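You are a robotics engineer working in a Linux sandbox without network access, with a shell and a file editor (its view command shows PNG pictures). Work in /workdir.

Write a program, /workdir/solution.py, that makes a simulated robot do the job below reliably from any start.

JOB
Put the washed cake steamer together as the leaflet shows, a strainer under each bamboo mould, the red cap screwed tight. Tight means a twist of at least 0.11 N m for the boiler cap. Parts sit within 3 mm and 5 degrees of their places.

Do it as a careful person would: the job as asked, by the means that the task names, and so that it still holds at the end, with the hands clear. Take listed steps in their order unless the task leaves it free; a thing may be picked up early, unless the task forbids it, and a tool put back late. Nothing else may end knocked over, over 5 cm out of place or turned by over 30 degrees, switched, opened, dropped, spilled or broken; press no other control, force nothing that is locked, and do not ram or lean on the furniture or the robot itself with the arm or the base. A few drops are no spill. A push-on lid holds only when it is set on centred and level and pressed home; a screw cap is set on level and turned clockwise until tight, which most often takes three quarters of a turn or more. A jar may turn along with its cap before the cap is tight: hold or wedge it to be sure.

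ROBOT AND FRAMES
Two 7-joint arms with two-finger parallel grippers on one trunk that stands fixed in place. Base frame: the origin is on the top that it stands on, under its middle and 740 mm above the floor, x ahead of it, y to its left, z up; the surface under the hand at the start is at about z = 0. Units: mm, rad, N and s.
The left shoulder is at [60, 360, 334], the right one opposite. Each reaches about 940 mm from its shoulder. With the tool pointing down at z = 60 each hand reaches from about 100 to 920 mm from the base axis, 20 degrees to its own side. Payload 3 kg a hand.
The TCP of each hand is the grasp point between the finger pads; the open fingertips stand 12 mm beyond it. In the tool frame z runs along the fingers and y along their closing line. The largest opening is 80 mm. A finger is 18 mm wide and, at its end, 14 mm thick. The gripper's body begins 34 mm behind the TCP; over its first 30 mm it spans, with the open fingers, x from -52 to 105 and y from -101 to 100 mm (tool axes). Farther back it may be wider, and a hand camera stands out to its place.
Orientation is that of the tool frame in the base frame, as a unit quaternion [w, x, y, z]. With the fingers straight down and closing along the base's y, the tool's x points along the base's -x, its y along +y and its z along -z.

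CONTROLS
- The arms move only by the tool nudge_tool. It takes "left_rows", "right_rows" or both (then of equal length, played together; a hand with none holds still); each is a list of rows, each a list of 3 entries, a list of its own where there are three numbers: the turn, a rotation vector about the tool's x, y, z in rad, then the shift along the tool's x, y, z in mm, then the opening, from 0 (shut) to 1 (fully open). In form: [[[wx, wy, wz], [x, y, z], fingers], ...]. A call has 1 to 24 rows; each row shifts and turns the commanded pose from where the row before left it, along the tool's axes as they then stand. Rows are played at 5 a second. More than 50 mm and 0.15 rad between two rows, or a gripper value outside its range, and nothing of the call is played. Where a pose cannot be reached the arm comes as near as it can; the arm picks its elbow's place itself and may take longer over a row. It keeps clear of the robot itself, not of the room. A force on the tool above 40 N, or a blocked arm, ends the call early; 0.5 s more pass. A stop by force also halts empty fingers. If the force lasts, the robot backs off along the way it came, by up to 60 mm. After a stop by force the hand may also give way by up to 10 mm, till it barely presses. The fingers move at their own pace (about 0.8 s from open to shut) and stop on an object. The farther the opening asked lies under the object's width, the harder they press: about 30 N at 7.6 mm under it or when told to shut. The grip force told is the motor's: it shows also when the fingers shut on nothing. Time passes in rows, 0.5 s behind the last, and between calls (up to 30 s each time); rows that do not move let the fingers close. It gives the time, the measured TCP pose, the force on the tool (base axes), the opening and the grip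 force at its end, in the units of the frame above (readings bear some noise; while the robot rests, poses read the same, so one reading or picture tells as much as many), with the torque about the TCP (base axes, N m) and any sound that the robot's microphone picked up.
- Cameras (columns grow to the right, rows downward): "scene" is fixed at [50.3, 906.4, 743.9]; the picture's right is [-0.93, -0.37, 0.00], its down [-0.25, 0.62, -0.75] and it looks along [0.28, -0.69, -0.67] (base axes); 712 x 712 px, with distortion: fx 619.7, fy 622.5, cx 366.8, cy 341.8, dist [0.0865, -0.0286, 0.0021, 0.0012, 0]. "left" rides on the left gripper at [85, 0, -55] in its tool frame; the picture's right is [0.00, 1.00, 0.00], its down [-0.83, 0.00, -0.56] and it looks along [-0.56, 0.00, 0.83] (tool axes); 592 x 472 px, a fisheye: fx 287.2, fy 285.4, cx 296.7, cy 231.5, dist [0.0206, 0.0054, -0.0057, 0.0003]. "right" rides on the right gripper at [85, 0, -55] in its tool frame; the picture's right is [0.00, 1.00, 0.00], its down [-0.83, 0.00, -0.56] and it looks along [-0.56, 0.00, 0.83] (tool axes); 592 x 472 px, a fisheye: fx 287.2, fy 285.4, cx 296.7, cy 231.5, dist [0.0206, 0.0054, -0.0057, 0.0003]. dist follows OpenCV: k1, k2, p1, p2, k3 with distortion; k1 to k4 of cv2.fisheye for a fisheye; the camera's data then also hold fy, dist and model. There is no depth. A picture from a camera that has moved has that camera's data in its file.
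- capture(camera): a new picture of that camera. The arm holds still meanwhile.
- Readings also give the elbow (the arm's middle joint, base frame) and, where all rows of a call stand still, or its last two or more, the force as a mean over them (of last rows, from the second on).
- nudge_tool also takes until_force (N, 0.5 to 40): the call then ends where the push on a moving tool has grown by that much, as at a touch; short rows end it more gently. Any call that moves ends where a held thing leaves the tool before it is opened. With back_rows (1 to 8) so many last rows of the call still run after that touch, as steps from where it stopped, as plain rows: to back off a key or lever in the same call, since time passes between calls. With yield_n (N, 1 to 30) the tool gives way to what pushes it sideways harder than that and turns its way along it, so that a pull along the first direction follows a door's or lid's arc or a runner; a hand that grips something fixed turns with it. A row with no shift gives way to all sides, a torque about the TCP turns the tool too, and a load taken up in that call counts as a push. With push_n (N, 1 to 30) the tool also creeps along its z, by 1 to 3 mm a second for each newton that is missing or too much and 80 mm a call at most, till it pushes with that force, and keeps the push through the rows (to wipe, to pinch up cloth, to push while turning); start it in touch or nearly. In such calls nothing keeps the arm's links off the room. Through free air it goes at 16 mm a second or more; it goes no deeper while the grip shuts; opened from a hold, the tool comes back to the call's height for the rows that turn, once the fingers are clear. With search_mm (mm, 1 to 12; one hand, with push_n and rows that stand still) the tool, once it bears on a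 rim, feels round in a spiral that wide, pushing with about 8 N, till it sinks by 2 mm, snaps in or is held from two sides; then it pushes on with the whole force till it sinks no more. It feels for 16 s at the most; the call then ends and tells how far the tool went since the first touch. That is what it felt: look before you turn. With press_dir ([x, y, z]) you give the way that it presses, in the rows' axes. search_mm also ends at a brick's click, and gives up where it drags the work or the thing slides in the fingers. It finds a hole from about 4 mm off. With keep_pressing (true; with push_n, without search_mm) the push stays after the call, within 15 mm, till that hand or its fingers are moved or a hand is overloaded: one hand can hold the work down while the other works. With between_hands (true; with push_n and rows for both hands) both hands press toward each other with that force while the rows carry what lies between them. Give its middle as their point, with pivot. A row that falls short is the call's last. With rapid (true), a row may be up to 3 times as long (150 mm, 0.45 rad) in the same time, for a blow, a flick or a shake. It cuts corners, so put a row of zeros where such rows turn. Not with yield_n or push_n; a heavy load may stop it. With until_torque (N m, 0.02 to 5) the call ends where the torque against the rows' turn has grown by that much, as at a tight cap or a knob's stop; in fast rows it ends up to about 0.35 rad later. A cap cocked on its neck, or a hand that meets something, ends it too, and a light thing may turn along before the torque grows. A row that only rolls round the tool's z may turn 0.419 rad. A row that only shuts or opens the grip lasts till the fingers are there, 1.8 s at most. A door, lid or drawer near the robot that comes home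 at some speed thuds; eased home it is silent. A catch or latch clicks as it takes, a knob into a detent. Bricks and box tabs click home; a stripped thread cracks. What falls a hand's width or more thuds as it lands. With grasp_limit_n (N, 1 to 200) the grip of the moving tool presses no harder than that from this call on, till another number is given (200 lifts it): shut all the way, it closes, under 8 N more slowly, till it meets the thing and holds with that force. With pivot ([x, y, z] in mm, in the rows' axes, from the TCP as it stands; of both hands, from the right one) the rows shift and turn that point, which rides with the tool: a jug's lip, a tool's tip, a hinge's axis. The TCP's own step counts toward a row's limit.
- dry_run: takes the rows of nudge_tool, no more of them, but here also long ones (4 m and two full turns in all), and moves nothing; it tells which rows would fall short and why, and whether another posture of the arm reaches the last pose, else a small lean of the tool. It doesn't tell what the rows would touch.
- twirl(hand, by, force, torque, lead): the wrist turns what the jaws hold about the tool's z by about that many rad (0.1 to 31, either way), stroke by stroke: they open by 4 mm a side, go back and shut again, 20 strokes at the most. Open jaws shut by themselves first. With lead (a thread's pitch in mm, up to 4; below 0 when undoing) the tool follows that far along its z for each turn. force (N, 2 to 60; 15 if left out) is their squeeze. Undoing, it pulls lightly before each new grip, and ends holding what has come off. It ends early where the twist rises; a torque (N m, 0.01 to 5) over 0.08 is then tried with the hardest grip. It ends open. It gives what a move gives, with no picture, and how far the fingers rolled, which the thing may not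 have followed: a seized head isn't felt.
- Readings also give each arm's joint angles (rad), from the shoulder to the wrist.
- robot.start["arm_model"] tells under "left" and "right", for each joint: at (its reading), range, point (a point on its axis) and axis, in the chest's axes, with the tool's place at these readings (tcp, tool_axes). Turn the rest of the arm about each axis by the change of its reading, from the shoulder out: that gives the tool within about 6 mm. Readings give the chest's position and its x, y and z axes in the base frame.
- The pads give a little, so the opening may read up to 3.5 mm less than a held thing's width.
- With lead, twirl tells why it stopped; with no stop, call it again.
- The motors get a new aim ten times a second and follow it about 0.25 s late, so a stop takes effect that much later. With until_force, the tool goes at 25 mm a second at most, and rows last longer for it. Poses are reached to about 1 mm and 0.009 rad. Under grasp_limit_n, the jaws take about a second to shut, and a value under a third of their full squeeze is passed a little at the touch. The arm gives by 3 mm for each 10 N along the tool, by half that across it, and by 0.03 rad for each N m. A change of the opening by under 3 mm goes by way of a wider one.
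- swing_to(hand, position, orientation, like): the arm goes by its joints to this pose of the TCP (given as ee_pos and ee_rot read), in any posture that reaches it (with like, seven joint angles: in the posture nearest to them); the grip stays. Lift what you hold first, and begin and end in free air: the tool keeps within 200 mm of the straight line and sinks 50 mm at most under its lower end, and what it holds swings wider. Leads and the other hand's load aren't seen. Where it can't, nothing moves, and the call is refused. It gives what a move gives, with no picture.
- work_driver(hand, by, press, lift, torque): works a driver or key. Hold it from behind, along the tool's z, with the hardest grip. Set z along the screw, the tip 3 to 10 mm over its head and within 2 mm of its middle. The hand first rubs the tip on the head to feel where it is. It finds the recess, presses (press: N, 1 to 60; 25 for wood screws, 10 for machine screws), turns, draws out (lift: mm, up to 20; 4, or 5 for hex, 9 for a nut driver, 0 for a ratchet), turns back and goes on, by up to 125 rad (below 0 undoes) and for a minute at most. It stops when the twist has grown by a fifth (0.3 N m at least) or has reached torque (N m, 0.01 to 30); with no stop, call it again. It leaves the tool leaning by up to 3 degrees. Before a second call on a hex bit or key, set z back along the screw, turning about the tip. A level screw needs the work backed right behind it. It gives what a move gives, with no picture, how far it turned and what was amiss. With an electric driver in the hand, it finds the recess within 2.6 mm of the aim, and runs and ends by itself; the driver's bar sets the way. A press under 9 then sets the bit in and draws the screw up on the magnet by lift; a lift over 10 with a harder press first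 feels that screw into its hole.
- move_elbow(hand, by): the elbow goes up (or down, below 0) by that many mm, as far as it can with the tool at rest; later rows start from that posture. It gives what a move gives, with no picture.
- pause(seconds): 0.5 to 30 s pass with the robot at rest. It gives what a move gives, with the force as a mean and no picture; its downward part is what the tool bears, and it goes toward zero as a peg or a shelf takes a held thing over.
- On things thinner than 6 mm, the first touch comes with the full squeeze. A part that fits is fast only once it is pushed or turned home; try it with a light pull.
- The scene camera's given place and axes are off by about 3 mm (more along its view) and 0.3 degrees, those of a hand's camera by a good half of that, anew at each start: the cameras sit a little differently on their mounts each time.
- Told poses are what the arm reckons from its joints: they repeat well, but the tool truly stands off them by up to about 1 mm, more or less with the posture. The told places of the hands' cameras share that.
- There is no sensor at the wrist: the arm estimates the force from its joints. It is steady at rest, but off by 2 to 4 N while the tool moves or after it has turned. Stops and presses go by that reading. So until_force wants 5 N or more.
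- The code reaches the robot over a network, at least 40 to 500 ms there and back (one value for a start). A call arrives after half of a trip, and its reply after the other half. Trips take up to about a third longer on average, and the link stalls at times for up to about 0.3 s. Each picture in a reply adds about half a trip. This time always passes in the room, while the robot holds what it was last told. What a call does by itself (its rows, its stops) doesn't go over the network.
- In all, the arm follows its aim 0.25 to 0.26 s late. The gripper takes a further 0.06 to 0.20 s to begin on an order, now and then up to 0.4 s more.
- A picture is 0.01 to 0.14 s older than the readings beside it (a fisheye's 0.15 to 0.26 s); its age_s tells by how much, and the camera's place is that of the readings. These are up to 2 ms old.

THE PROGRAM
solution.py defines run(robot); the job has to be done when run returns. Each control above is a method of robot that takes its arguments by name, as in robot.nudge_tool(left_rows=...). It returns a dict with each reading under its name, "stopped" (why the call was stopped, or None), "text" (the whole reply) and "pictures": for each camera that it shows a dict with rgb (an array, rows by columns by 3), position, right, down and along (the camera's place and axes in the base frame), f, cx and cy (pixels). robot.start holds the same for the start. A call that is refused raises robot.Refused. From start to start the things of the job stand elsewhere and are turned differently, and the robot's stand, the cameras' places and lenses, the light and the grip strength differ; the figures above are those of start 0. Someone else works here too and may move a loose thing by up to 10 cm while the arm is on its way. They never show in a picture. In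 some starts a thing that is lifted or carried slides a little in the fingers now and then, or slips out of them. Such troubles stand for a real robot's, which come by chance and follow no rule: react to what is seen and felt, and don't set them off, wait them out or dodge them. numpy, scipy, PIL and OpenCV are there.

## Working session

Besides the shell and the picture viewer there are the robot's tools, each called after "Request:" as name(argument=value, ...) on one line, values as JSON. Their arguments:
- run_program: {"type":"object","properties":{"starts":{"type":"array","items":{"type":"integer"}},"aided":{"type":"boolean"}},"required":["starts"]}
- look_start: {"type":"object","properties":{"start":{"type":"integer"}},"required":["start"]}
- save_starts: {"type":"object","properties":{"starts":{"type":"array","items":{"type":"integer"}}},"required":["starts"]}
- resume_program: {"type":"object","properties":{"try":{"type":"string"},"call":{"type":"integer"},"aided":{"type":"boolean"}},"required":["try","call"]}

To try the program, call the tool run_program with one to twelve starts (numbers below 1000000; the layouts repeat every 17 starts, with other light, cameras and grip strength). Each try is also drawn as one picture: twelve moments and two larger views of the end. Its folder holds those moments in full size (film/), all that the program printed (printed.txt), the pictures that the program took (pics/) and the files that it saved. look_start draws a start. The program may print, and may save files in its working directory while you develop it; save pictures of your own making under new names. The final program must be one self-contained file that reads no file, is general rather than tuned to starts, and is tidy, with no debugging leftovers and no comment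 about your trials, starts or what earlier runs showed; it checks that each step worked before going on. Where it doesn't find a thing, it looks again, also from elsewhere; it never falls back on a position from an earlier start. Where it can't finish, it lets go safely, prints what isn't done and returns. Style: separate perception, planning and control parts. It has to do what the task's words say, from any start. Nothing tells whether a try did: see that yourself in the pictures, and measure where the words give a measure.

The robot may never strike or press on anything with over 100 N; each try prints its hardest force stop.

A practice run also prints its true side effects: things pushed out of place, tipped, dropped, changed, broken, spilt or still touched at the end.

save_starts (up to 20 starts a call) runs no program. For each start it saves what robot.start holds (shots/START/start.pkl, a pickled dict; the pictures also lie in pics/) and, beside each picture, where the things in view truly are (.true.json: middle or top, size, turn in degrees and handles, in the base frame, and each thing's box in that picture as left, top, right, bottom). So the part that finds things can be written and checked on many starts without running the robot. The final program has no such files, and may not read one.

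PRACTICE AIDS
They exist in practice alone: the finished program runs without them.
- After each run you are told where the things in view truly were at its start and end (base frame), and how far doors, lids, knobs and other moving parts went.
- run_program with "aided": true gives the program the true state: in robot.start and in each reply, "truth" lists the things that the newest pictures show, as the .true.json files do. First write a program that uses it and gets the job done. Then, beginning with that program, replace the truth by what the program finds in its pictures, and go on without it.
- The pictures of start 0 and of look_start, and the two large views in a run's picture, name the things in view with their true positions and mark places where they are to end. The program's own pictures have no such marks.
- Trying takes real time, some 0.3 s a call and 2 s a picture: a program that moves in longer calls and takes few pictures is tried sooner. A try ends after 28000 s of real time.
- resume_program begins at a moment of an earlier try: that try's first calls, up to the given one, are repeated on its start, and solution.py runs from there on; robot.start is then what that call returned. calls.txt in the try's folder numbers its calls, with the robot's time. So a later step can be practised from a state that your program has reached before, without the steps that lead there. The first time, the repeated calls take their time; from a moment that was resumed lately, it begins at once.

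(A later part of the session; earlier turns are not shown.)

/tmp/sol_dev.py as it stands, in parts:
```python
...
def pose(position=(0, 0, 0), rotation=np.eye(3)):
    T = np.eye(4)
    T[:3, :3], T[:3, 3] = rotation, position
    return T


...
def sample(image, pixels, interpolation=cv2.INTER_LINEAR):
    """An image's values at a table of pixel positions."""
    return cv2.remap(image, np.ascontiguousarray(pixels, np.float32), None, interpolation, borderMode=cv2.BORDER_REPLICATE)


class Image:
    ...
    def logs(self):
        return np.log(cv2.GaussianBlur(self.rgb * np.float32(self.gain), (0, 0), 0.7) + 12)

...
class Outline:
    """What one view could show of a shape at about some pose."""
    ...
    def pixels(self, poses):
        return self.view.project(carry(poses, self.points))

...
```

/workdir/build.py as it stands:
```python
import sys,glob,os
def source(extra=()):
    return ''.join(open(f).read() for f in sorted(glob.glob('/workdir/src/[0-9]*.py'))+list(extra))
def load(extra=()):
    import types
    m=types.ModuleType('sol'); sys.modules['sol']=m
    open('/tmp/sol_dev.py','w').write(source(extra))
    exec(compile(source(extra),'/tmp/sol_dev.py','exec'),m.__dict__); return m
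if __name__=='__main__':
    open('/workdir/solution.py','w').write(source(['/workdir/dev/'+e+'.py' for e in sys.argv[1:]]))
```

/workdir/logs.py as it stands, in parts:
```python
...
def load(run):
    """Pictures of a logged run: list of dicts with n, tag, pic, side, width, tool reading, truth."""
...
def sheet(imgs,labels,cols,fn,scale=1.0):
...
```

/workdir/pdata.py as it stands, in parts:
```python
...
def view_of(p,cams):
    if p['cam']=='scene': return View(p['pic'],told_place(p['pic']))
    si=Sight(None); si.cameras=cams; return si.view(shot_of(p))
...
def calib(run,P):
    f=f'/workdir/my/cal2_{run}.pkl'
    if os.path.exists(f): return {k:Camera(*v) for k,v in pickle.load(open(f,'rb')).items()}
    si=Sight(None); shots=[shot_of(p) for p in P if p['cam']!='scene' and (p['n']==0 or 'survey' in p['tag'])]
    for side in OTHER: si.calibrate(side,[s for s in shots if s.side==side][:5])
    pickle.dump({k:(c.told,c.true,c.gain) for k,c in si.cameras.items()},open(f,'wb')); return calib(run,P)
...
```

```bash
cd /workdir && cat src/00_head.py src/10_view.py; cat q5.py q2.py pdata.py logs.py dev/log.py dev/drop.py; cat runs/022_start98/printed.txt | head -80
```

```text
"""Assembles the putu cake steamer: cap, nozzle plate, four strainers, four bamboo moulds.

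Units are mm, rad and N, in the robot's base frame. The file has four parts: geometry,
perception (what stands where), planning (postures and paths that touch nothing) and
control (moving, gripping, checking).
"""
import itertools
from dataclasses import dataclass, field, replace
from functools import cache, cached_property

import cv2
import numpy as np
from scipy import ndimage
from scipy.sparse.csgraph import dijkstra
from scipy.spatial.distance import cdist
from scipy.spatial.transform import Rotation

# ======================================================================================
# Geometry
# ======================================================================================

AHEAD, RIGHT, UP = np.array([(1.0, 0.0, 0.0), (0.0, -1.0, 0.0), (0.0, 0.0, 1.0)])
OTHER = {"left": "right", "right": "left"}


def wrap(angle, period=2 * np.pi):
    return (angle + period / 2) % period - period / 2


def unit(vector):
    return vector / (np.linalg.norm(vector, axis=-1, keepdims=True) + 1e-12)


def turn(rotation_vector):
    return Rotation.from_rotvec(rotation_vector).as_matrix()


def turn_z(angle):
    return turn(angle * UP)


def aligned(axis):
    """The least turn that takes z to the given direction."""
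    across = np.cross(UP, unit(axis))
    return turn(unit(across) * np.arctan2(np.linalg.norm(across), unit(axis)[2]))


def pose(position=(0, 0, 0), rotation=np.eye(3)):
    T = np.eye(4)
    T[:3, :3], T[:3, 3] = rotation, position
    return T


def invert(T):
    inverse = np.zeros_like(T)
    inverse[..., :3, :3] = np.swapaxes(T[..., :3, :3], -1, -2)
    inverse[..., :3, 3] = -np.einsum("...ji,...j->...i", T[..., :3, :3], T[..., :3, 3])
    inverse[..., 3, 3] = 1
    return inverse


def carry(T, points):
    """Points given in the frame T (or in each of many frames), in T's parent frame."""
    return np.asarray(points, float) @ np.swapaxes(T[..., :3, :3], -1, -2) + T[..., None, :3, 3]


def shifted(T, offset):
    moved = np.array(T)
    moved[..., :3, 3] += offset
    return moved


def heading(T):
    return np.arctan2(T[1, 0], T[0, 0])


def lean(T):
    """Angle between the frame's z and the vertical."""
    return np.arccos(np.clip(T[2, 2], -1, 1))


def downward(yaw, pitch=0.0):
    """Tool orientation with the fingers down and closing level; a positive pitch raises the camera."""
    return turn_z(yaw) @ np.diag([-1.0, 1.0, -1.0]) @ turn([0, pitch, 0])


def between(start, end, count):
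    """Poses along the straight way from start to end, without the start."""
    spin = Rotation.from_matrix(start[:3, :3].T @ end[:3, :3]).as_rotvec()
    return [pose(start[:3, 3] + s * (end[:3, 3] - start[:3, 3]), start[:3, :3] @ turn(s * spin))
            for s in np.arange(1, count + 1) / count]


def mean_pose(poses):
    poses = np.array(poses)
    return pose(poses[:, :3, 3].mean(0), Rotation.from_matrix(poses[:, :3, :3]).mean().as_matrix())


def separation(a, b):
    """Distance and angle between two poses."""
    return np.linalg.norm(a[:3, 3] - b[:3, 3]), Rotation.from_matrix(a[:3, :3].T @ b[:3, :3]).magnitude()


class Solid:
    """A box (half its length and width) or a cylinder (a radius) between two heights of a frame."""

    def __init__(self, frame, half, bottom, top, at=(0, 0)):
        self.rotation = frame[:3, :3]
        self.centre = carry(frame, [at[0], at[1], (bottom + top) / 2])[0]
        self.round = np.ndim(half) == 0
        self.half = np.append(half, (top - bottom) / 2)
        self.extent = np.abs(self.rotation) @ np.append(np.ones(2) * half, self.half[-1])

    def distance(self, points):
        p = np.abs((points - self.centre) @ self.rotation)
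        beyond = (np.stack([np.hypot(p[:, 0], p[:, 1]), p[:, 2]], 1) if self.round else p) - self.half
        return np.linalg.norm(np.maximum(beyond, 0), axis=1) + np.minimum(beyond.max(1), 0)

    def blocks(self, points, eye):
        """Whether it stands between the points and the eye."""
        ways, to_centre = unit(eye - points), self.centre - points
        along, size = (to_centre * ways).sum(1), np.linalg.norm(self.extent)
        near = np.flatnonzero(np.linalg.norm(to_centre - np.maximum(along, 0)[:, None] * ways, axis=1) < size)
        reach = np.clip(along[near, None] + size * np.linspace(-1, 1, 25), 4, np.linalg.norm(eye - points[near], axis=1)[:, None])
        probes = points[near, None] + reach[..., None] * ways[near, None]
        blocked = np.zeros(len(points), bool)
        blocked[near] = (self.distance(probes.reshape(-1, 3)).reshape(reach.shape) < 0.5).any(1)
        return blocked


# ======================================================================================
# Perception: pictures
# ======================================================================================

EDGE, SPOT, RED, TAN = range(4)     # what a point of a shape looks like in a picture


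def band(value, low, high, softness=0.16):
    return np.clip(np.minimum(value - low, high - value) / softness + 0.5, 0, 1)


def sample(image, pixels, interpolation=cv2.INTER_LINEAR):
    """An image's values at a table of pixel positions."""
    return cv2.remap(image, np.ascontiguousarray(pixels, np.float32), None, interpolation, borderMode=cv2.BORDER_REPLICATE)


class Image:
    """Colours, and the edges, spots and tints in them."""

    def __init__(self, rgb, gain):
        self.rgb, self.gain = rgb, gain

    def logs(self):
        return np.log(cv2.GaussianBlur(self.rgb * np.float32(self.gain), (0, 0), 0.7) + 12)

    @cached_property
    def edges(self):
        """Per pixel the squared colour slope, and its share by direction as the cosine and sine of twice the angle."""
        logs = self.logs()
        gx, gy = (cv2.Scharr(logs, cv2.CV_32F, dx, 1 - dx, scale=1 / 32) for dx in (1, 0))
        return np.dstack([(gx * gx + gy * gy).sum(2), (gx * gx - gy * gy).sum(2), (2 * gx * gy).sum(2)])

    @cached_property
    def directions(self):
        """The edges' directions, of like strength for faint and for stark ones."""
        edges = cv2.GaussianBlur(self.edges, (0, 0), 0.7)
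        return edges[..., 1:] / (edges[..., :1] + 4 * np.median(edges[..., 0]) + 3e-4)

    @cached_property
    def spots(self):
        grey = self.logs().mean(2)
        return cv2.GaussianBlur(grey, (0, 0), 2.8) - cv2.GaussianBlur(grey, (0, 0), 0.9)

    @cached_property
    def tints(self):
        """How well each pixel passes for a dark spot, for the cap's red, for bamboo or brass and for the walls' green."""
        warm, yellow = np.moveaxis(-np.diff(self.logs()), 2, 0)
        return np.dstack([self.spots / (np.abs(self.spots) + 0.04), band(warm - 0.3 * yellow, 0.26, 9),
                          band(warm, -0.12, 0.62) * band(yellow - 0.4 * warm, 0.24, 9),
                          band(warm, -9, -0.2) * band(yellow + 0.5 * warm, 0.35, 9)]).astype(np.float32)


def told_place(picture):
    """The pose of the camera that took a picture, as it is told."""
    u, _, v = np.linalg.svd(np.array([picture["right"], picture["down"], picture["along"]], float))
    return pose(picture["position"], (u @ v).T)


class View(Image):
    """A picture with its camera model. With a hand camera go its tool's pose, the fingers' width and their load's solids."""

    def __init__(self, picture, place, gain=(1, 1, 1), tool=None, width=None, load=()):
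        super().__init__(np.ascontiguousarray(picture["rgb"], np.uint8), gain)
        self.position, self.axes = place[:3, 3], place[:3, :3].T
        self.tool, self.width, self.load = tool, width, load
        self.focal = np.array([picture["f"], picture.get("fy", picture["f"])], float)
        self.middle = np.array([picture["cx"], picture["cy"]]) - 0.5
        self.dist, self.fisheye = list(picture["dist"]), picture["model"] == "fisheye"

    def project(self, points):
        x, y, z = np.moveaxis((points - self.position) @ self.axes.T, -1, 0)
        if self.fisheye:
            r = np.hypot(x, y) + 1e-9
            angle = np.minimum(np.arctan2(r, z), 1.5)
            scale = angle * np.polyval(self.dist[::-1] + [1], angle * angle) / r
            return np.stack([x * scale, y * scale], -1) * self.focal + self.middle
        x, y = (np.clip(v / np.maximum(z, 1), -1, 1) for v in (x, y))
        (k1, k2, p1, p2, k3), rr = self.dist, x * x + y * y
        scale = np.polyval([k3, k2, k1, 1], rr) + 2 * (p1 * y + p2 * x)
        return np.stack([x * scale + p2 * rr, y * scale + p1 * rr], -1) * self.focal + self.middle

    def normals(self, points, tangents):
        """The picture's directions across edges."""
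        return unit(self.project(points + 0.2 * tangents) - self.project(points - 0.2 * tangents))[..., ::-1] * [1, -1]

    @cached_property
    def open_pixels(self):
        """The pixels that show the room, and not the gripper or the lens's dark surround."""
        rows, columns = np.indices(self.rgb.shape[:2])
        mask = np.zeros(rows.shape, np.uint8)
        mask[3:-3, 3:-3] = 1
        if self.width is not None:
            mask[np.hypot(columns - self.middle[0], rows - self.middle[1]) > 1.06 * self.focal[0]] = 0
            around = ring(1, 0, 12)[:, :3]
            for *centre, radius in hand_balls(self.width):
                if centre[0] < 20 and centre[2] > -50:
                    rim = carry(self.tool, centre + radius * around @ aligned(centre - HAND_CAMERA).T)
                    cv2.fillConvexPoly(mask, np.int32(np.round(self.project(rim))), 0)
            mask[np.maximum.accumulate((mask == 0) & (rows > self.middle[1] + 0.52 * self.focal[1]))] = 0
        return mask

    def sees(self, points, hiders=()):
        """Whether the points are in the picture and none of the solids stands before them."""
        pixels = np.round(self.project(points)).astype(int)
        height, width = self.open_pixels.shape
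        seen = self.open_pixels[np.clip(pixels[:, 1], 0, height - 1), np.clip(pixels[:, 0], 0, width - 1)] > 0
        for solid in (*hiders, *self.load):
            if seen.any():
                seen[seen] = ~solid.blocks(points[seen], self.position)
        return seen

    def agreement(self, pixels, normals, looks):
        """How well a table of pixel positions, one column per point of a shape, shows these points: -1 to 1."""
        field, tints = sample(self.directions, pixels), sample(self.tints, pixels)
        edges = field[..., 0] * (normals[:, 0] ** 2 - normals[:, 1] ** 2) + field[..., 1] * 2 * normals[:, 0] * normals[:, 1]
        return np.choose(looks, [edges, tints[..., 0], tints[..., 1], tints[..., 2]])

    def nearest_marks(self, pixels, normals, looks, reach):
        """For each edge or spot the way along its normal to the likeliest one in the picture, and that one's weight."""
        steps = np.arange(-reach - 1, reach + 1.01, 0.5)
        across = pixels[:, None] + steps[:, None] * normals[:, None]
        edges = sample(self.edges, across, cv2.INTER_CUBIC)
        facing = edges[..., 1] * (normals[:, :1] ** 2 - normals[:, 1:] ** 2) + edges[..., 2] * 2 * normals[:, :1] * normals[:, 1:]
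        profile = np.where(looks[:, None] == EDGE, np.sqrt(np.maximum(facing, 0)) / 0.03,
                           sample(self.spots, across, cv2.INTER_CUBIC) / 0.04)
        before, here, after = profile[:, :-2], profile[:, 1:-1], profile[:, 2:]
        offsets = steps[1:-1] + 0.25 * (after - before) / np.maximum(2 * here - before - after, 1e-6)
        strength = np.where((here > before) & (here >= after) & (here > 0), here ** 2 / (1 + here ** 2), 0)
        weights = strength / (1 + (2 * offsets / reach) ** 2) ** 2
        best = np.arange(len(pixels)), weights.argmax(1)
        return np.where(weights[best] > 0, offsets[best], 0), weights[best]


from pdata import *
import re,glob,os
np.set_printoptions(precision=2,suppress=True,linewidth=200)
res={}
for d in sorted(glob.glob('runs/01[78]*')+glob.glob('runs/021*')):
    run=d[5:]; st,P=logs.load(run); byn={p['n']:p for p in P if p['cam']!='scene'}; cams=calib(run,P); n=0
    for l in open(d+'/trace.txt'):
        m=re.match(r'  #(\d+) ',l)
        if m: n=int(m[1])
        m=re.match(r' +locate (cap|mould|nozzle plate) \[(.*?)\].* v([\d.]+) s([\d.]+)',l)
        if m and n in byn and float(m[4])>0.34 and float(m[3])>0.8:
            at=np.array(m[2].split(),float); v=view_of(byn[n],cams)
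            pts={'cap':ring(12,18,16),'mould':ring(20.2,75,16),'nozzle plate':ring(6,44,16)}[m[1]][:,:3]+at
            px=v.project(pts)[None]; w,y=(-np.diff(np.median(sample(v.logs(),px)[0],0)))
            res.setdefault(m[1],[]).append((w,y))
            if m[1]=='cap' and w-0.3*y<0.6 or m[1]=='mould' and (y-0.4*w<0.3 or w<-0.08):
                k={'cap':CAP,'mould':MOULD}[m[1]]; j=judge([v],SHAPES[k],pose(at)); print(run,n,m[1],'w%.2f y%.2f'%(w,y),'was',m[4],'now e%.2f c%.2f s%.2f'%(j.edges,j.colours,j.score))
            if m[1]=='mould':
                w,y=(-np.diff(np.median(sample(v.logs(),v.project(ring(12,70,16)[:,:3]+at)[None])[0],0))); res.setdefault('bore',[]).append((w,y))
img=np.full((600,700,3),255,np.uint8)
for (k,v),c in zip(res.items(),[(0,0,255),(60,60,60),(0,180,220),(255,0,0)]):
    v=np.array(v); print(k,c,len(v))
    for a in (0.6,0.45,0.3): print('  ',a,np.percentile(v[:,0]-a*v[:,1],[0,2,10,50,90,98,100]))
from pdata import *
run=sys.argv[1]; ns=list(map(int,sys.argv[2:]))
st,P=logs.load(run)
ims=[];lab=[]
for p in P:
    if p['n'] in ns and p['cam']!='scene':
        ims.append((255*(p['pic']['rgb']/255)**0.8).astype(np.uint8)); lab.append(f"{p['n']} {p['cam']}")
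logs.sheet(ims,lab,min(3,len(ims)),'my/a.png')
"""Logged pictures with truth, for offline perception work."""
import build,logs,glob,pickle,numpy as np,cv2,time,sys
S=build.load(); globals().update({k:v for k,v in S.__dict__.items() if not k.startswith('__')})
np.set_printoptions(precision=2,suppress=True,linewidth=200)
KINDS={"boiler cap":CAP,"nozzle plate":PLATE,"steam strainer":STRAINER,"bamboo mould":MOULD}
RUNS=[r[5:] for r in sorted(glob.glob('runs/01[23]*')) if '47' not in r]
def tool_of(r,side):
    w,x,y,z=r[side+'_ee_rot']; return pose(r[side+'_ee_pos'],Rotation.from_quat([x,y,z,w]).as_matrix())
def shot_of(p): return Shot(p['cam'],p['pic'],tool_of(p['reading'],p['cam']),p['reading'][p['cam']+'_width'],[])
def view_of(p,cams):
    if p['cam']=='scene': return View(p['pic'],told_place(p['pic']))
    si=Sight(None); si.cameras=cams; return si.view(shot_of(p))
def true_pose(t,kind): return pose([t['centre'][0],t['centre'][1],(t['centre'][2]-kind.height/2+(t['foot_top_z'][0]+t['foot_top_z'][1]-kind.height)/1)/3 if False else (t['foot_top_z'][0]+t['foot_top_z'][1]-kind.height)/2],turn_z(np.radians(t['yaw'])))
def draw(view,shape,at,hiders=(),scale=3,box=None,im=None,pad=15):
    o=Outline(view,shape,at,hiders); px=o.pixels(at)
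    if box is None:
        c=px.mean(0) if len(px) else view.middle; h=max(np.abs(px-c).max()+pad if len(px) else 200,30); box=(c[0]-h,c[1]-h,2*h)
    s=300/box[2] if scale==3 else scale; n=int(box[2]*s)
    g=np.stack(np.meshgrid(np.arange(n),np.arange(n)),-1)/s+box[:2]
    im=sample((255*(view.rgb/255)**0.7).astype(np.uint8),g,cv2.INTER_CUBIC)
    for q,l in zip(px,o.looks): cv2.circle(im,tuple(np.int32((q-box[:2])*s*8)),8,[(0,255,255),(255,255,0),(0,0,255),(255,0,255)][l],-1,cv2.LINE_AA,3)
    return im
import os
def calib(run,P):
    f=f'/workdir/my/cal2_{run}.pkl'
    if os.path.exists(f): return {k:Camera(*v) for k,v in pickle.load(open(f,'rb')).items()}
    si=Sight(None); shots=[shot_of(p) for p in P if p['cam']!='scene' and (p['n']==0 or 'survey' in p['tag'])]
    for side in OTHER: si.calibrate(side,[s for s in shots if s.side==side][:5])
    pickle.dump({k:(c.told,c.true,c.gain) for k,c in si.cameras.items()},open(f,'wb')); return calib(run,P)
def true_scene(p):
    """things (not held), held thing, boiler, trays, leaflet"""
    sc=Scene(np.array([0,0,1000.]),[np.array([60,360,334.]),np.array([60,-360,334.])]); held=None
    for t in p['truth']:
        c,y=t['centre'],np.radians(t['yaw'])
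        if 'steamer boiler' in t['name']: sc.boiler=pose([c[0],c[1],0],turn_z(y))
        elif 'leaflet' in t['name']: sc.leaflet=pose([c[0],c[1],0],turn_z(y+np.pi/2))@pose([-96.5,0,0])
        elif 'tray' in t['name']: sc.trays.append(pose([c[0],c[1],0],turn_z(y+np.pi/2)))
        elif t['name'] in KINDS:
            k=KINDS[t['name']]; th=Thing(k,true_pose(t,k)); th.t=t
            if p['cam']!='scene' and p['reading'][p['cam']+'_gripper_force']>5 and np.linalg.norm(tool_of(p['reading'],p['cam'])[:3,3]-th.pose[:3,3]-k.grip*UP)<33 and p['reading'][p['cam']+'_width']>20: held=th
            else: sc.things.append(th)
    return sc,held
def true_hiders(sc,held,without=None):
    H=[s for t in sc.things+([held] if held else []) if t is not without for s in solids_of(t)]
    if sc.boiler is not None and without!='boiler': H+=[Solid(sc.boiler,BOILER_HALF-1,0,BOILER_RIM-1.5)]
    return H
import pickle,cv2,numpy as np
def load(run):
    """Pictures of a logged run: list of dicts with n, tag, pic, side, width, tool reading, truth."""
    L=pickle.load(open(f'/workdir/runs/{run}/log.pkl','rb')); last=L[0][3]; out=[]
    for n,name,kw,r,tag in L:
        if 'left_ee_pos' in r: last=r
        for cam,p in r.get('pictures',{}).items():
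            p=dict(p,rgb=cv2.imdecode(p['rgb'],cv2.IMREAD_UNCHANGED))
            out.append(dict(n=n,tag='/'.join(tag[-5:-2] if tag[-2:-1]==['capture'] else tag[-5:-2]),pic=p,cam=cam,reading=last,truth=r.get('truth')))
    return L[0][3],out
def sheet(imgs,labels,cols,fn,scale=1.0):
    imgs=[cv2.resize(i,None,fx=scale,fy=scale,interpolation=cv2.INTER_AREA) if scale!=1 else i for i in imgs]
    h=max(i.shape[0] for i in imgs); w=max(i.shape[1] for i in imgs); rows=-(-len(imgs)//cols)
    S=np.zeros((rows*h,cols*w,3),np.uint8)
    for k,(i,l) in enumerate(zip(imgs,labels)):
        if i.ndim==2: i=np.dstack([i]*3)
        y,x=k//cols*h,k%cols*w; S[y:y+i.shape[0],x:x+i.shape[1]]=i
        cv2.putText(S,str(l),(x+3,y+13),0,0.45,(0,0,0),3); cv2.putText(S,str(l),(x+3,y+13),0,0.45,(255,255,0),1)
    cv2.imwrite(fn,S[...,::-1])


# ---------------------------------------------------------------- development only
import pickle, time, traceback, sys, builtins
LOG = []; TRACE = []
_KINDS = {"boiler cap": CAP, "nozzle plate": PLATE, "steam strainer": STRAINER, "bamboo mould": MOULD}
def trace(*a): TRACE.append(" ".join(map(str, a)))
def print(*a): trace(">>>", *a); builtins.print("#%d" % Spy.n, *a)
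def _brief(reply, side):
    if side + "_ee_pos" not in reply: return reply["text"][:200] if "pictures" not in reply or not reply["pictures"] else ""
    extra = [l for l in reply["text"].split("\n") if not l.startswith(("chest", "left_", "right_", "time", "right joints", "left joints"))]
    return "%s w%.1f F%s %s" % (reply[side + "_ee_pos"], reply[side + "_width"], reply[side + "_wrist_force"], " | ".join(extra)[:330])
class Spy:
    n = 0; truth = None
    def __init__(self, robot):
        self._r, self.start, self.Refused = robot, robot.start, robot.Refused
        self._keep("start", {}, robot.start)
    def _keep(self, name, kw, reply):
        r = dict(reply); tag = [f.name for f in traceback.extract_stack()[:-2] if f.filename == __file__ and not f.name.startswith(("_", "<"))][-7:]
        r["pictures"] = {c: dict(p, rgb=cv2.imencode(".png", p["rgb"])[1]) for c, p in reply.get("pictures", {}).items()}
        LOG.append((Spy.n, name, kw, r, tag))
    def __getattr__(self, name):
        def call(**kw):
            side = kw.get("hand") or kw.get("camera") or ("left" if "left_rows" in kw else "right")
            try: reply = getattr(self._r, name)(**kw)
            except self.Refused as e:
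                trace("  #- %s REFUSED %s %s" % (name, e, kw)); raise
            Spy.n += 1
            self._keep(name, kw, reply)
            if "truth" in reply and name == "capture": Spy.truth = reply["truth"]
            note = ""
            if name == "swing_to": note = "dq%.3f" % np.abs(np.array(reply[side + "_joint angles"]) - kw["like"]).max()
            if name == "nudge_tool": note = "%d rows %s" % (len(kw[side + "_rows"]), {k: v for k, v in kw.items() if "rows" not in k} or "")
            trace("  #%d t%.0f %s %s %s %s %s" % (Spy.n, reply.get("time", 0), "/".join(LOG[-1][4][-4:-1]), name[:5], side[0], note, _brief(reply, side)))
            return reply
        return call
def _vs(kind, at):
    if not Spy.truth: return ""
    mid = Thing(kind, at).middle
    T = [t for t in Spy.truth if _KINDS.get(t["name"]) is kind]
    if not T: return "no truth"
    t = min(T, key=lambda t: np.linalg.norm(mid - t["centre"]))
    return "err %s (true tilt %s)" % (mid - t["centre"], t["tilt"])
_fit_thing, _fit = fit_thing, fit
def fit_thing(views, kind, starts, play, hiders=(), frame=None):
    m = _fit_thing(views, kind, starts, play, hiders, frame); who = traceback.extract_stack()[-2].name
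    if who != "strangers" or m.score > 0.42:
        trace("      %s %s %s lean %.1f moved %s e%.2f c%.2f v%.2f s%.2f %s" % (who, kind.name, m.pose[:3, 3], np.degrees(lean(m.pose)), (m.pose - starts[0])[:3, 3], m.edges, m.colours, m.in_view, m.score, _vs(kind, m.pose)))
    return m
def fit(views, shape, starts, *a, **k):
    m = _fit(views, shape, starts, *a, **k); who = traceback.extract_stack()[-2].name
    if who != "fit_thing" and len(starts):
        trace("      %s %s %s yaw %.1f moved %s e%.2f c%.2f v%.2f s%.2f" % (who, shape.__name__, m.pose[:3, 3], np.degrees(heading(m.pose)), (m.pose - starts[0])[:3, 3], m.edges, m.colours, m.in_view, m.score))
    return m
_misfit = misfit
def misfit(thing, seat):
    trace("      SITS", thing.kind.name, (thing.pose - seat)[:3, 3], "lean %.1f" % np.degrees(lean(thing.pose))); return _misfit(thing, seat)
_run = run
def run(robot):
    np.set_printoptions(precision=1, suppress=True, linewidth=200)
    try: _run(Spy(robot))
    except Exception: traceback.print_exc(file=sys.stdout)
    finally:
        pickle.dump(LOG, open("log.pkl", "wb")); open("trace.txt", "w").write("\n".join(TRACE) + "\n")
        builtins.print("cpu %.0f s" % time.process_time())


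# ---------------------------------------------------------------- development only: lets the first thing of each kind fall
_fit_on, _x = Job.fit_on, 0
def _drop_fit_on(self, hand, step):
    _dropped = self.__dict__.setdefault('_dropped', set())
    if step.kind is PLATE or step.kind in _dropped: return _fit_on(self, hand, step)
    _dropped.add(step.kind); thing = hand.load
    rng = np.random.default_rng(int(abs(self.scene.fixed_camera.sum()) * 10) + len(_dropped))
    tilt = np.radians(rng.choice([70, 85]) if step.kind is MOULD else rng.choice([85, 100]))
    space = self.planner.space(hand.side, hand.width, HOVER, thing, hand.grasp)
    for rise in (55, 75, 100, 130):
      for spot in self.spots_for(thing)[:2]:
        tools = np.concatenate([shifted(spot, rise * UP) @ spun(tipped(thing.kind, tilt) @ pose(rotation=turn_z(s)) @ hand.grasp, YAWS[::2]) for s in (-heading(hand.grasp), np.pi - heading(hand.grasp))])
        n, q = hand.arm.postures(tools, 48)
        if not len(q): continue
        q = q[(space.room(q) > 5) & (hand.arm.slack(q) > 0.1)]
        for posture in q[np.argsort(effort(q, hand.posture))][:9:3]:
            global find_way
            keep = find_way; find_way = lambda space, a, b, rng, *rest: keep(space, a, b, rng)
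            ok = self.go(hand.side, posture); find_way = keep
            if ok:
                print("DROP", thing.kind.name, thing.middle, np.degrees(tilt))
                hand.opening = 70; hand.nudge(hand.rows_through([hand.aim] * 3)); hand.opening = 0; hand.nudge(hand.rows_through([hand.aim]))
                hand.check_hold()
    print("no drop")
    return _fit_on(self, hand, step)
Job.fit_on = _drop_fit_on
#180 Trouble: the strainer has left the fingers
#190 Trouble: the strainer is the other way up than it seemed
#197 Trouble: the strainer is the other way up than it seemed
#204 Trouble: the strainer is the other way up than it seemed
#211 Trouble: the strainer is the other way up than it seemed
#245 Trouble: the strainer sits 11 mm high, 4 mm aside and leans by 2 degrees
#281 Trouble: the strainer sits 11 mm high, 4 mm aside and leans by 2 degrees
#283 Not done: strainer not fitted, mould not fitted, mould not fitted, mould not fitted, mould not fitted
cpu 206 s
```

```bash
cd /workdir && grep -n "strainer\|>>>\|capture" runs/022_start98/trace.txt | sed -n '/#17[5-9]/,$p' | cut -c1-190 | head -150; ls runs; tail -30 runs/022_start98/calls.txt | head -5; ls runs/022_start98
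```

```text
002_start4
003_start4
004_start4
005_start4
006_start4
007_start4
008_start4
009_start4
010_start4
011_start4
012_start22
012_start26
012_start33
013_start34
013_start35
013_start36
013_start37
013_start40
013_start41
013_start42
013_start44
013_start45
013_start46
013_start47
013_start48
014_start51
014_start52
014_start53
014_start54
015_start55
015_start56
015_start57
015_start58
015_start59
015_start60
015_start61
015_start62
015_start63
015_start64
015_start68
015_start69
016_start70
016_start71
016_start73
016_start74
016_start76
016_start77
017_start78
017_start79
017_start80
017_start81
017_start82
017_start83
018_start82
018_start84
018_start85
018_start86
018_start87
018_start88
018_start89
018_start90
019_start4
020_start4
021_start88
021_start89
021_start91
021_start92
021_start93
021_start94
021_start95
021_start96
022_start100
022_start101
022_start102
022_start103
022_start104
022_start97
022_start98
022_start99
254 614.8 s capture
255 617.1 s nudge_tool
256 618.1 s nudge_tool
257 619.6 s nudge_tool
258 620.4 s nudge_tool
calls.txt
film
film.png
log.pkl
pics
printed.txt
solution.py
trace.txt
```

```bash
cd /workdir && awk '/^  #17[0-9] /{f=1} f' runs/022_start98/trace.txt | grep -v "swing\|nudge\|dry_r" | cut -c1-170 | head -130
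```

```text
  #170 t0 do/take/look captu l  
      locate strainer [ 216.6 -105.3   -0. ] lean 0.1 moved [ 0.5 -0.5  0.2] e0.76 c0.81 v1.00 s0.78 
      strangers strainer [267.8 -12.9   3.8] lean 0.1 moved [ 1.2 -1.6 -0.2] e0.68 c0.68 v0.14 s0.51 
  #174 t0 do/take/look captu l  
      locate strainer [ 216.2 -104.9    0.1] lean 0.1 moved [-0.4  0.4  0.2] e0.67 c0.89 v1.00 s0.76 
  #179 t0 fit_on/bring/look captu l  
      in_hand strainer [ 214.8 -104.1  105.1] lean 0.2 moved [-1.1 -0.6  0.5] e0.18 c0.13 v0.95 s0.16 
      in_hand strainer [ 213.9 -103.9  105.5] lean 3.1 moved [-2.  -0.4  2.9] e0.19 c0.13 v0.95 s0.17 
>>> Trouble: the strainer has left the fingers
  #182 t0 search/views_over/shots_over captu l  
      locate strainer [289.3 -83.4  95. ] lean 2.8 moved [-4.3 -1.3 -8.1] e0.37 c0.18 v0.93 s0.29 
      strangers strainer [  99.8 -107.2    1.3] lean 0.1 moved [-1.4 -1.1  1.3] e0.69 c0.69 v1.00 s0.69 
      strangers strainer [  99.9 -107.2    1.5] lean 0.0 moved [0.  0.  0.2] e0.68 c0.68 v1.00 s0.68 
  #186 t0 do/take/look captu l  
      right_way_round strainer [  99.3 -107.     1.3] lean 0.1 moved [-0.6  0.2 -0.2] e0.80 c0.44 v1.00 s0.66 
      locate strainer [  99.3 -107.     1.3] lean 0.1 moved [-0.6  0.2 -0.2] e0.80 c0.44 v1.00 s0.66 
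  #190 t0 do/take/look captu l  
      right_way_round strainer [  99.  -107.5    1.8] lean 0.1 moved [-0.3 -0.5  0.5] e0.79 c0.11 v1.00 s0.52 
      locate strainer [  99.4 -108.5   20.1] lean 180.0 moved [ 0.1 -1.5 -0.2] e0.81 c0.81 v1.00 s0.81 
>>> Trouble: the strainer is the other way up than it seemed
  #197 t0 put_aside/take/look captu l  
      right_way_round strainer [ 100.5 -107.9    0.6] lean 1.0 moved [ 1.1  0.6 -0.5] e0.73 c0.50 v1.00 s0.64 
      locate strainer [ 100.5 -107.9    0.6] lean 1.0 moved [ 1.1  0.6 -0.5] e0.73 c0.50 v1.00 s0.64 
>>> Trouble: the strainer is the other way up than it seemed
  #200 t0 do/take/look captu l  
      right_way_round strainer [  98.6 -107.3    0.7] lean 1.0 moved [-1.9  0.7  0.1] e0.79 c0.35 v1.00 s0.61 
      locate strainer [  98.6 -107.3    0.7] lean 1.0 moved [-1.9  0.7  0.1] e0.79 c0.35 v1.00 s0.61 
  #204 t0 do/take/look captu l  
      right_way_round strainer [  99.3 -107.     0.5] lean 1.0 moved [ 0.7  0.2 -0.2] e0.67 c0.28 v1.00 s0.51 
      locate strainer [  99.2 -107.9   20.1] lean 179.0 moved [ 0.8 -1.   0.4] e0.81 c0.81 v1.00 s0.81 
>>> Trouble: the strainer is the other way up than it seemed
  #211 t0 put_aside/take/look captu l  
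      right_way_round strainer [ 100.9 -108.9    1. ] lean 1.5 moved [ 1.5 -0.7 -0. ] e0.71 c0.56 v1.00 s0.65 
      locate strainer [ 100.9 -108.9    1. ] lean 1.5 moved [ 1.5 -0.7 -0. ] e0.71 c0.56 v1.00 s0.65 
>>> Trouble: the strainer is the other way up than it seemed
  #214 t0 do/take/look captu l  
      right_way_round strainer [  99.  -107.7    0.9] lean 1.6 moved [-1.8  1.2 -0.2] e0.78 c0.40 v1.00 s0.63 
      locate strainer [  99.  -107.7    0.9] lean 1.6 moved [-1.8  1.2 -0.2] e0.78 c0.40 v1.00 s0.63 
  #218 t0 do/take/look captu l  
      right_way_round strainer [  99.  -107.9    0.8] lean 1.6 moved [-0.  -0.2 -0.1] e0.69 c0.34 v1.00 s0.55 
      locate strainer [  99.  -107.9    0.8] lean 1.6 moved [-0.  -0.2 -0.1] e0.69 c0.34 v1.00 s0.55 
  #223 t0 fit_on/bring/look captu l  
      in_hand strainer [ 115.7 -123.9  104.7] lean 2.5 moved [-0.1  1.2 -1.2] e0.71 c0.31 v0.94 s0.55 
      in_hand strainer [ 115.3 -122.1  103.3] lean 2.7 moved [-0.5  3.  -0.7] e0.75 c0.30 v0.95 s0.57 
  #225 t0 fit_on/over_seat/look captu l  
      in_hand strainer [268.6 -75.6 159.8] lean 0.1 moved [-0.3  0.2  0. ] e0.78 c0.29 v0.95 s0.58 
      in_hand strainer [268.  -75.4 159.4] lean 1.1 moved [-0.9  0.4  1.6] e0.78 c0.29 v0.96 s0.58 
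      locate_seat nozzle_shape [293.2 -81.6  86.8] yaw 0.0 moved [-0.3  0.4 -0.3] e0.90 c0.91 v1.00 s0.91
  #227 t0 fit_on/over_seat/look captu l  
      in_hand strainer [291.6 -81.3 159.5] lean 0.3 moved [-0.3 -0.2 -0.2] e0.78 c0.31 v0.96 s0.60 
      in_hand strainer [291.1 -81.1 159.2] lean 0.7 moved [-0.8  0.1  1.5] e0.79 c0.32 v0.96 s0.60 
      locate_seat nozzle_shape [293.1 -81.7  86.9] yaw 0.0 moved [-0.1 -0.1  0.1] e0.88 c0.95 v1.00 s0.91
  #229 t0 fit_on/over_seat/look captu l  
      in_hand strainer [292.3 -81.6 124.2] lean 0.4 moved [-0.4  0.2 -0.3] e0.74 c0.30 v0.96 s0.57 
      in_hand strainer [291.9 -81.2 124.1] lean 1.0 moved [-0.8  0.7  1.5] e0.77 c0.31 v0.96 s0.58 
      locate_seat nozzle_shape [293.  -81.7  86.8] yaw 0.0 moved [-0.1  0.  -0.1] e0.87 c0.96 v1.00 s0.90
  #233 t0 fit_on/over_seat/look captu l  
      in_hand strainer [292.1 -81.5 124.9] lean 0.2 moved [-0.2  0.2 -0.1] e0.78 c0.35 v0.96 s0.61 
      in_hand strainer [291.9 -81.4 124.7] lean 0.5 moved [-0.4  0.2  1.8] e0.77 c0.35 v0.98 s0.60 
      locate_seat nozzle_shape [292.5 -81.7  86.2] yaw 0.0 moved [-0.5  0.  -0.6] e0.83 c0.95 v1.00 s0.88
  #237 t0 fit_on/over_seat/look captu l  
      in_hand strainer [291.3 -81.5 123.7] lean 0.3 moved [-0.2 -0.1 -0.2] e0.78 c0.26 v0.96 s0.57 
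      in_hand strainer [291.3 -81.5 123.7] lean 0.4 moved [-0.3 -0.1  1.8] e0.78 c0.26 v0.96 s0.57 
      locate_seat nozzle_shape [292.5 -81.6  86. ] yaw 0.0 moved [-0.   0.1 -0.2] e0.81 c0.92 v0.60 s0.85
  #243 t0 fit_on/release/look captu l  
  #245 t0 fit_on/release/look captu l  
      locate strainer [296.  -83.  109.6] lean 1.9 moved [ 1.7 -0.5 -0.4] e0.82 c0.27 v1.00 s0.60 
      SITS strainer [ 3.6 -1.4 10.6] lean 1.9
>>> Trouble: the strainer sits 11 mm high, 4 mm aside and leans by 2 degrees
  #250 t0 do/take/look captu l  
      locate strainer [295.4 -82.1 108.6] lean 1.9 moved [-0.7  0.9 -1. ] e0.83 c0.35 v1.00 s0.64 
      strangers strainer [200.1 -11.    3.6] lean 0.0 moved [ 1.  -1.1 -0.4] e0.57 c0.57 v0.33 s0.53 
      strangers strainer [424.7 -15.2   3.8] lean 0.0 moved [-0.4 -1.3 -0.2] e0.76 c0.76 v0.12 s0.54 
      strangers strainer [254.5 -12.7   4.2] lean 0.0 moved [-0.5  1.2  0.2] e0.65 c0.65 v0.11 s0.47 
      strangers strainer [241.6 -11.9   3.9] lean 0.0 moved [ 0.5 -0.  -0.1] e0.66 c0.66 v0.15 s0.50 
      strangers strainer [396.9 -13.4   0.3] lean 0.1 moved [-0.1  2.5  0.3] e0.74 c0.74 v0.13 s0.54 
      strangers strainer [281.  -13.1   4.1] lean 0.0 moved [-0.1  0.8  0.1] e0.65 c0.65 v0.16 s0.49 
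  #254 t0 do/take/look captu l  
      locate strainer [294.7 -82.3 108.7] lean 1.9 moved [-0.6 -0.2  0.1] e0.85 c0.24 v1.00 s0.61 
  #259 t0 fit_on/bring/look captu l  
      in_hand strainer [295.  -82.9 155.8] lean 1.4 moved [-0.3  0.4  1.2] e0.79 c0.31 v0.90 s0.60 
      in_hand strainer [294.8 -82.8 155.7] lean 1.0 moved [-0.5  0.5  3.1] e0.77 c0.31 v0.91 s0.59 
  #261 t0 fit_on/over_seat/look captu l  
      in_hand strainer [268.4 -75.5 161. ] lean 0.6 moved [ 0.6 -0.1  0.5] e0.75 c0.24 v0.89 s0.55 
      in_hand strainer [268.6 -75.5 161. ] lean 0.8 moved [ 0.8 -0.1  2.6] e0.76 c0.24 v0.89 s0.55 
      locate_seat nozzle_shape [292.2 -81.8  86.8] yaw 0.0 moved [-1.3  0.3 -0.3] e0.90 c0.91 v1.00 s0.90
  #263 t0 fit_on/over_seat/look captu l  
      in_hand strainer [291.5 -81.7 159.7] lean 0.5 moved [0.3 0.1 0.2] e0.79 c0.27 v0.90 s0.58 
      in_hand strainer [291.4 -82.1 159.7] lean 0.5 moved [ 0.2 -0.3  2.1] e0.81 c0.28 v0.90 s0.60 
      locate_seat nozzle_shape [292.1 -81.7  86.1] yaw 0.0 moved [-0.2  0.1 -0.7] e0.89 c0.95 v1.00 s0.91
  #265 t0 fit_on/over_seat/look captu l  
      in_hand strainer [291.8 -81.5 124. ] lean 0.2 moved [-0.1 -0.  -0.1] e0.76 c0.27 v0.90 s0.56 
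      in_hand strainer [291.4 -81.5 123.8] lean 0.6 moved [-0.4  0.   1.7] e0.77 c0.26 v0.90 s0.57 
      locate_seat nozzle_shape [291.9 -81.7  85.5] yaw -0.0 moved [-0.2  0.  -0.6] e0.86 c0.94 v1.00 s0.90
  #269 t0 fit_on/over_seat/look captu l  
      in_hand strainer [291.6 -81.9 123.7] lean 0.4 moved [-0.1 -0.4 -0.1] e0.76 c0.27 v0.89 s0.56 
      in_hand strainer [291.2 -81.6 123.5] lean 1.2 moved [-0.5  0.   1.7] e0.75 c0.25 v0.89 s0.55 
      locate_seat nozzle_shape [292.  -81.5  85.4] yaw -0.0 moved [ 0.1  0.2 -0.2] e0.83 c0.93 v1.00 s0.87
  #273 t0 fit_on/over_seat/look captu l  
      in_hand strainer [291.1 -80.8 122.9] lean 0.1 moved [-0.2  0.4 -0.2] e0.75 c0.30 v0.90 s0.57 
      in_hand strainer [290.4 -80.6 122.4] lean 0.5 moved [-0.9  0.6  1.4] e0.76 c0.29 v0.91 s0.57 
      locate_seat nozzle_shape [292.5 -81.5  85.5] yaw -0.0 moved [0.5 0.  0.1] e0.80 c0.86 v0.59 s0.82
  #279 t0 fit_on/release/look captu l  
  #281 t0 fit_on/release/look captu l  
      locate strainer [296.2 -82.7 109.2] lean 2.5 moved [ 1.5 -0.6 -0.7] e0.82 c0.23 v1.00 s0.59 
      SITS strainer [ 3.7 -1.2 10.7] lean 2.5
>>> Trouble: the strainer sits 11 mm high, 4 mm aside and leans by 2 degrees
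>>> Not done: strainer not fitted, mould not fitted, mould not fitted, mould not fitted, mould not fitted
```

```bash
cd /workdir && export OMP_NUM_THREADS=1 OPENBLAS_NUM_THREADS=1 && grep -l "right_way_round" runs/*/trace.txt; grep -h "right_way_round\|DROP" runs/016*/trace.txt runs/015*/trace.txt runs/014*/trace.txt| cut -c1-170 | head -60
cat > q9.py <<'E'
from pdata import *
import re
run='022_start98'; st,P=logs.load(run); byn={p['n']:p for p in P if p['cam']!='scene'}; cams=calib(run,P)
ims=[];lab=[]
for n,at in [(170,(216.6,-105.3,0)),(174,(216.2,-104.9,0)),(182,(99.3,-107.5,0)),(186,(99.3,-107.5,0)),(190,(99.3,-107.5,0)),(197,(99.3,-107.5,0)),(200,(99.3,-107.5,0)),(204,(99.3,-107.5,0)),(211,(99.3,-107.5,0)),(218,(99.3,-107.5,0)),(225,(268.6,-75.6,159.8)),(245,(296,-83,109.6))]:
    v=view_of(byn[n],cams); o=Outline(v,strainer_shape,pose(at),()); px=o.pixels(pose(at)); c=px.mean(0); h=np.abs(px-c).max()+8
    g=np.stack(np.meshgrid(np.arange(300),np.arange(300)),-1)*(2*h/300)+c-h
    ims.append(sample((255*(v.rgb/255)**0.7).astype(np.uint8),g,cv2.INTER_CUBIC)); e=v.position-at; lab.append(f"{n} d{np.linalg.norm(e):.0f} st{(e[2]-19)/np.linalg.norm(e):.2f}")
logs.sheet(ims,lab,4,'my/a.png')
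E
python3 q9.py
```

```text
runs/022_start98/trace.txt
>>> DROP cap [ 450.5 -320.1   98.3] 85.0
>>> DROP cap [ 469.6 -250.3  153.5] 100.0
>>> DROP cap [ 339.7 -360.   123.8] 85.0
>>> DROP strainer [390.4 359.4  96.6] 85.0
>>> DROP mould [389.4 269.9  84.8] 85.0
>>> DROP cap [ 330.1 -230.7  153.7] 100.0
>>> DROP strainer [390.4 449.9 151.3] 100.0
>>> DROP cap [ 390.1 -210.1  152.8] 85.0
>>> DROP cap [279.8 170.4  78.2] 85.0
```

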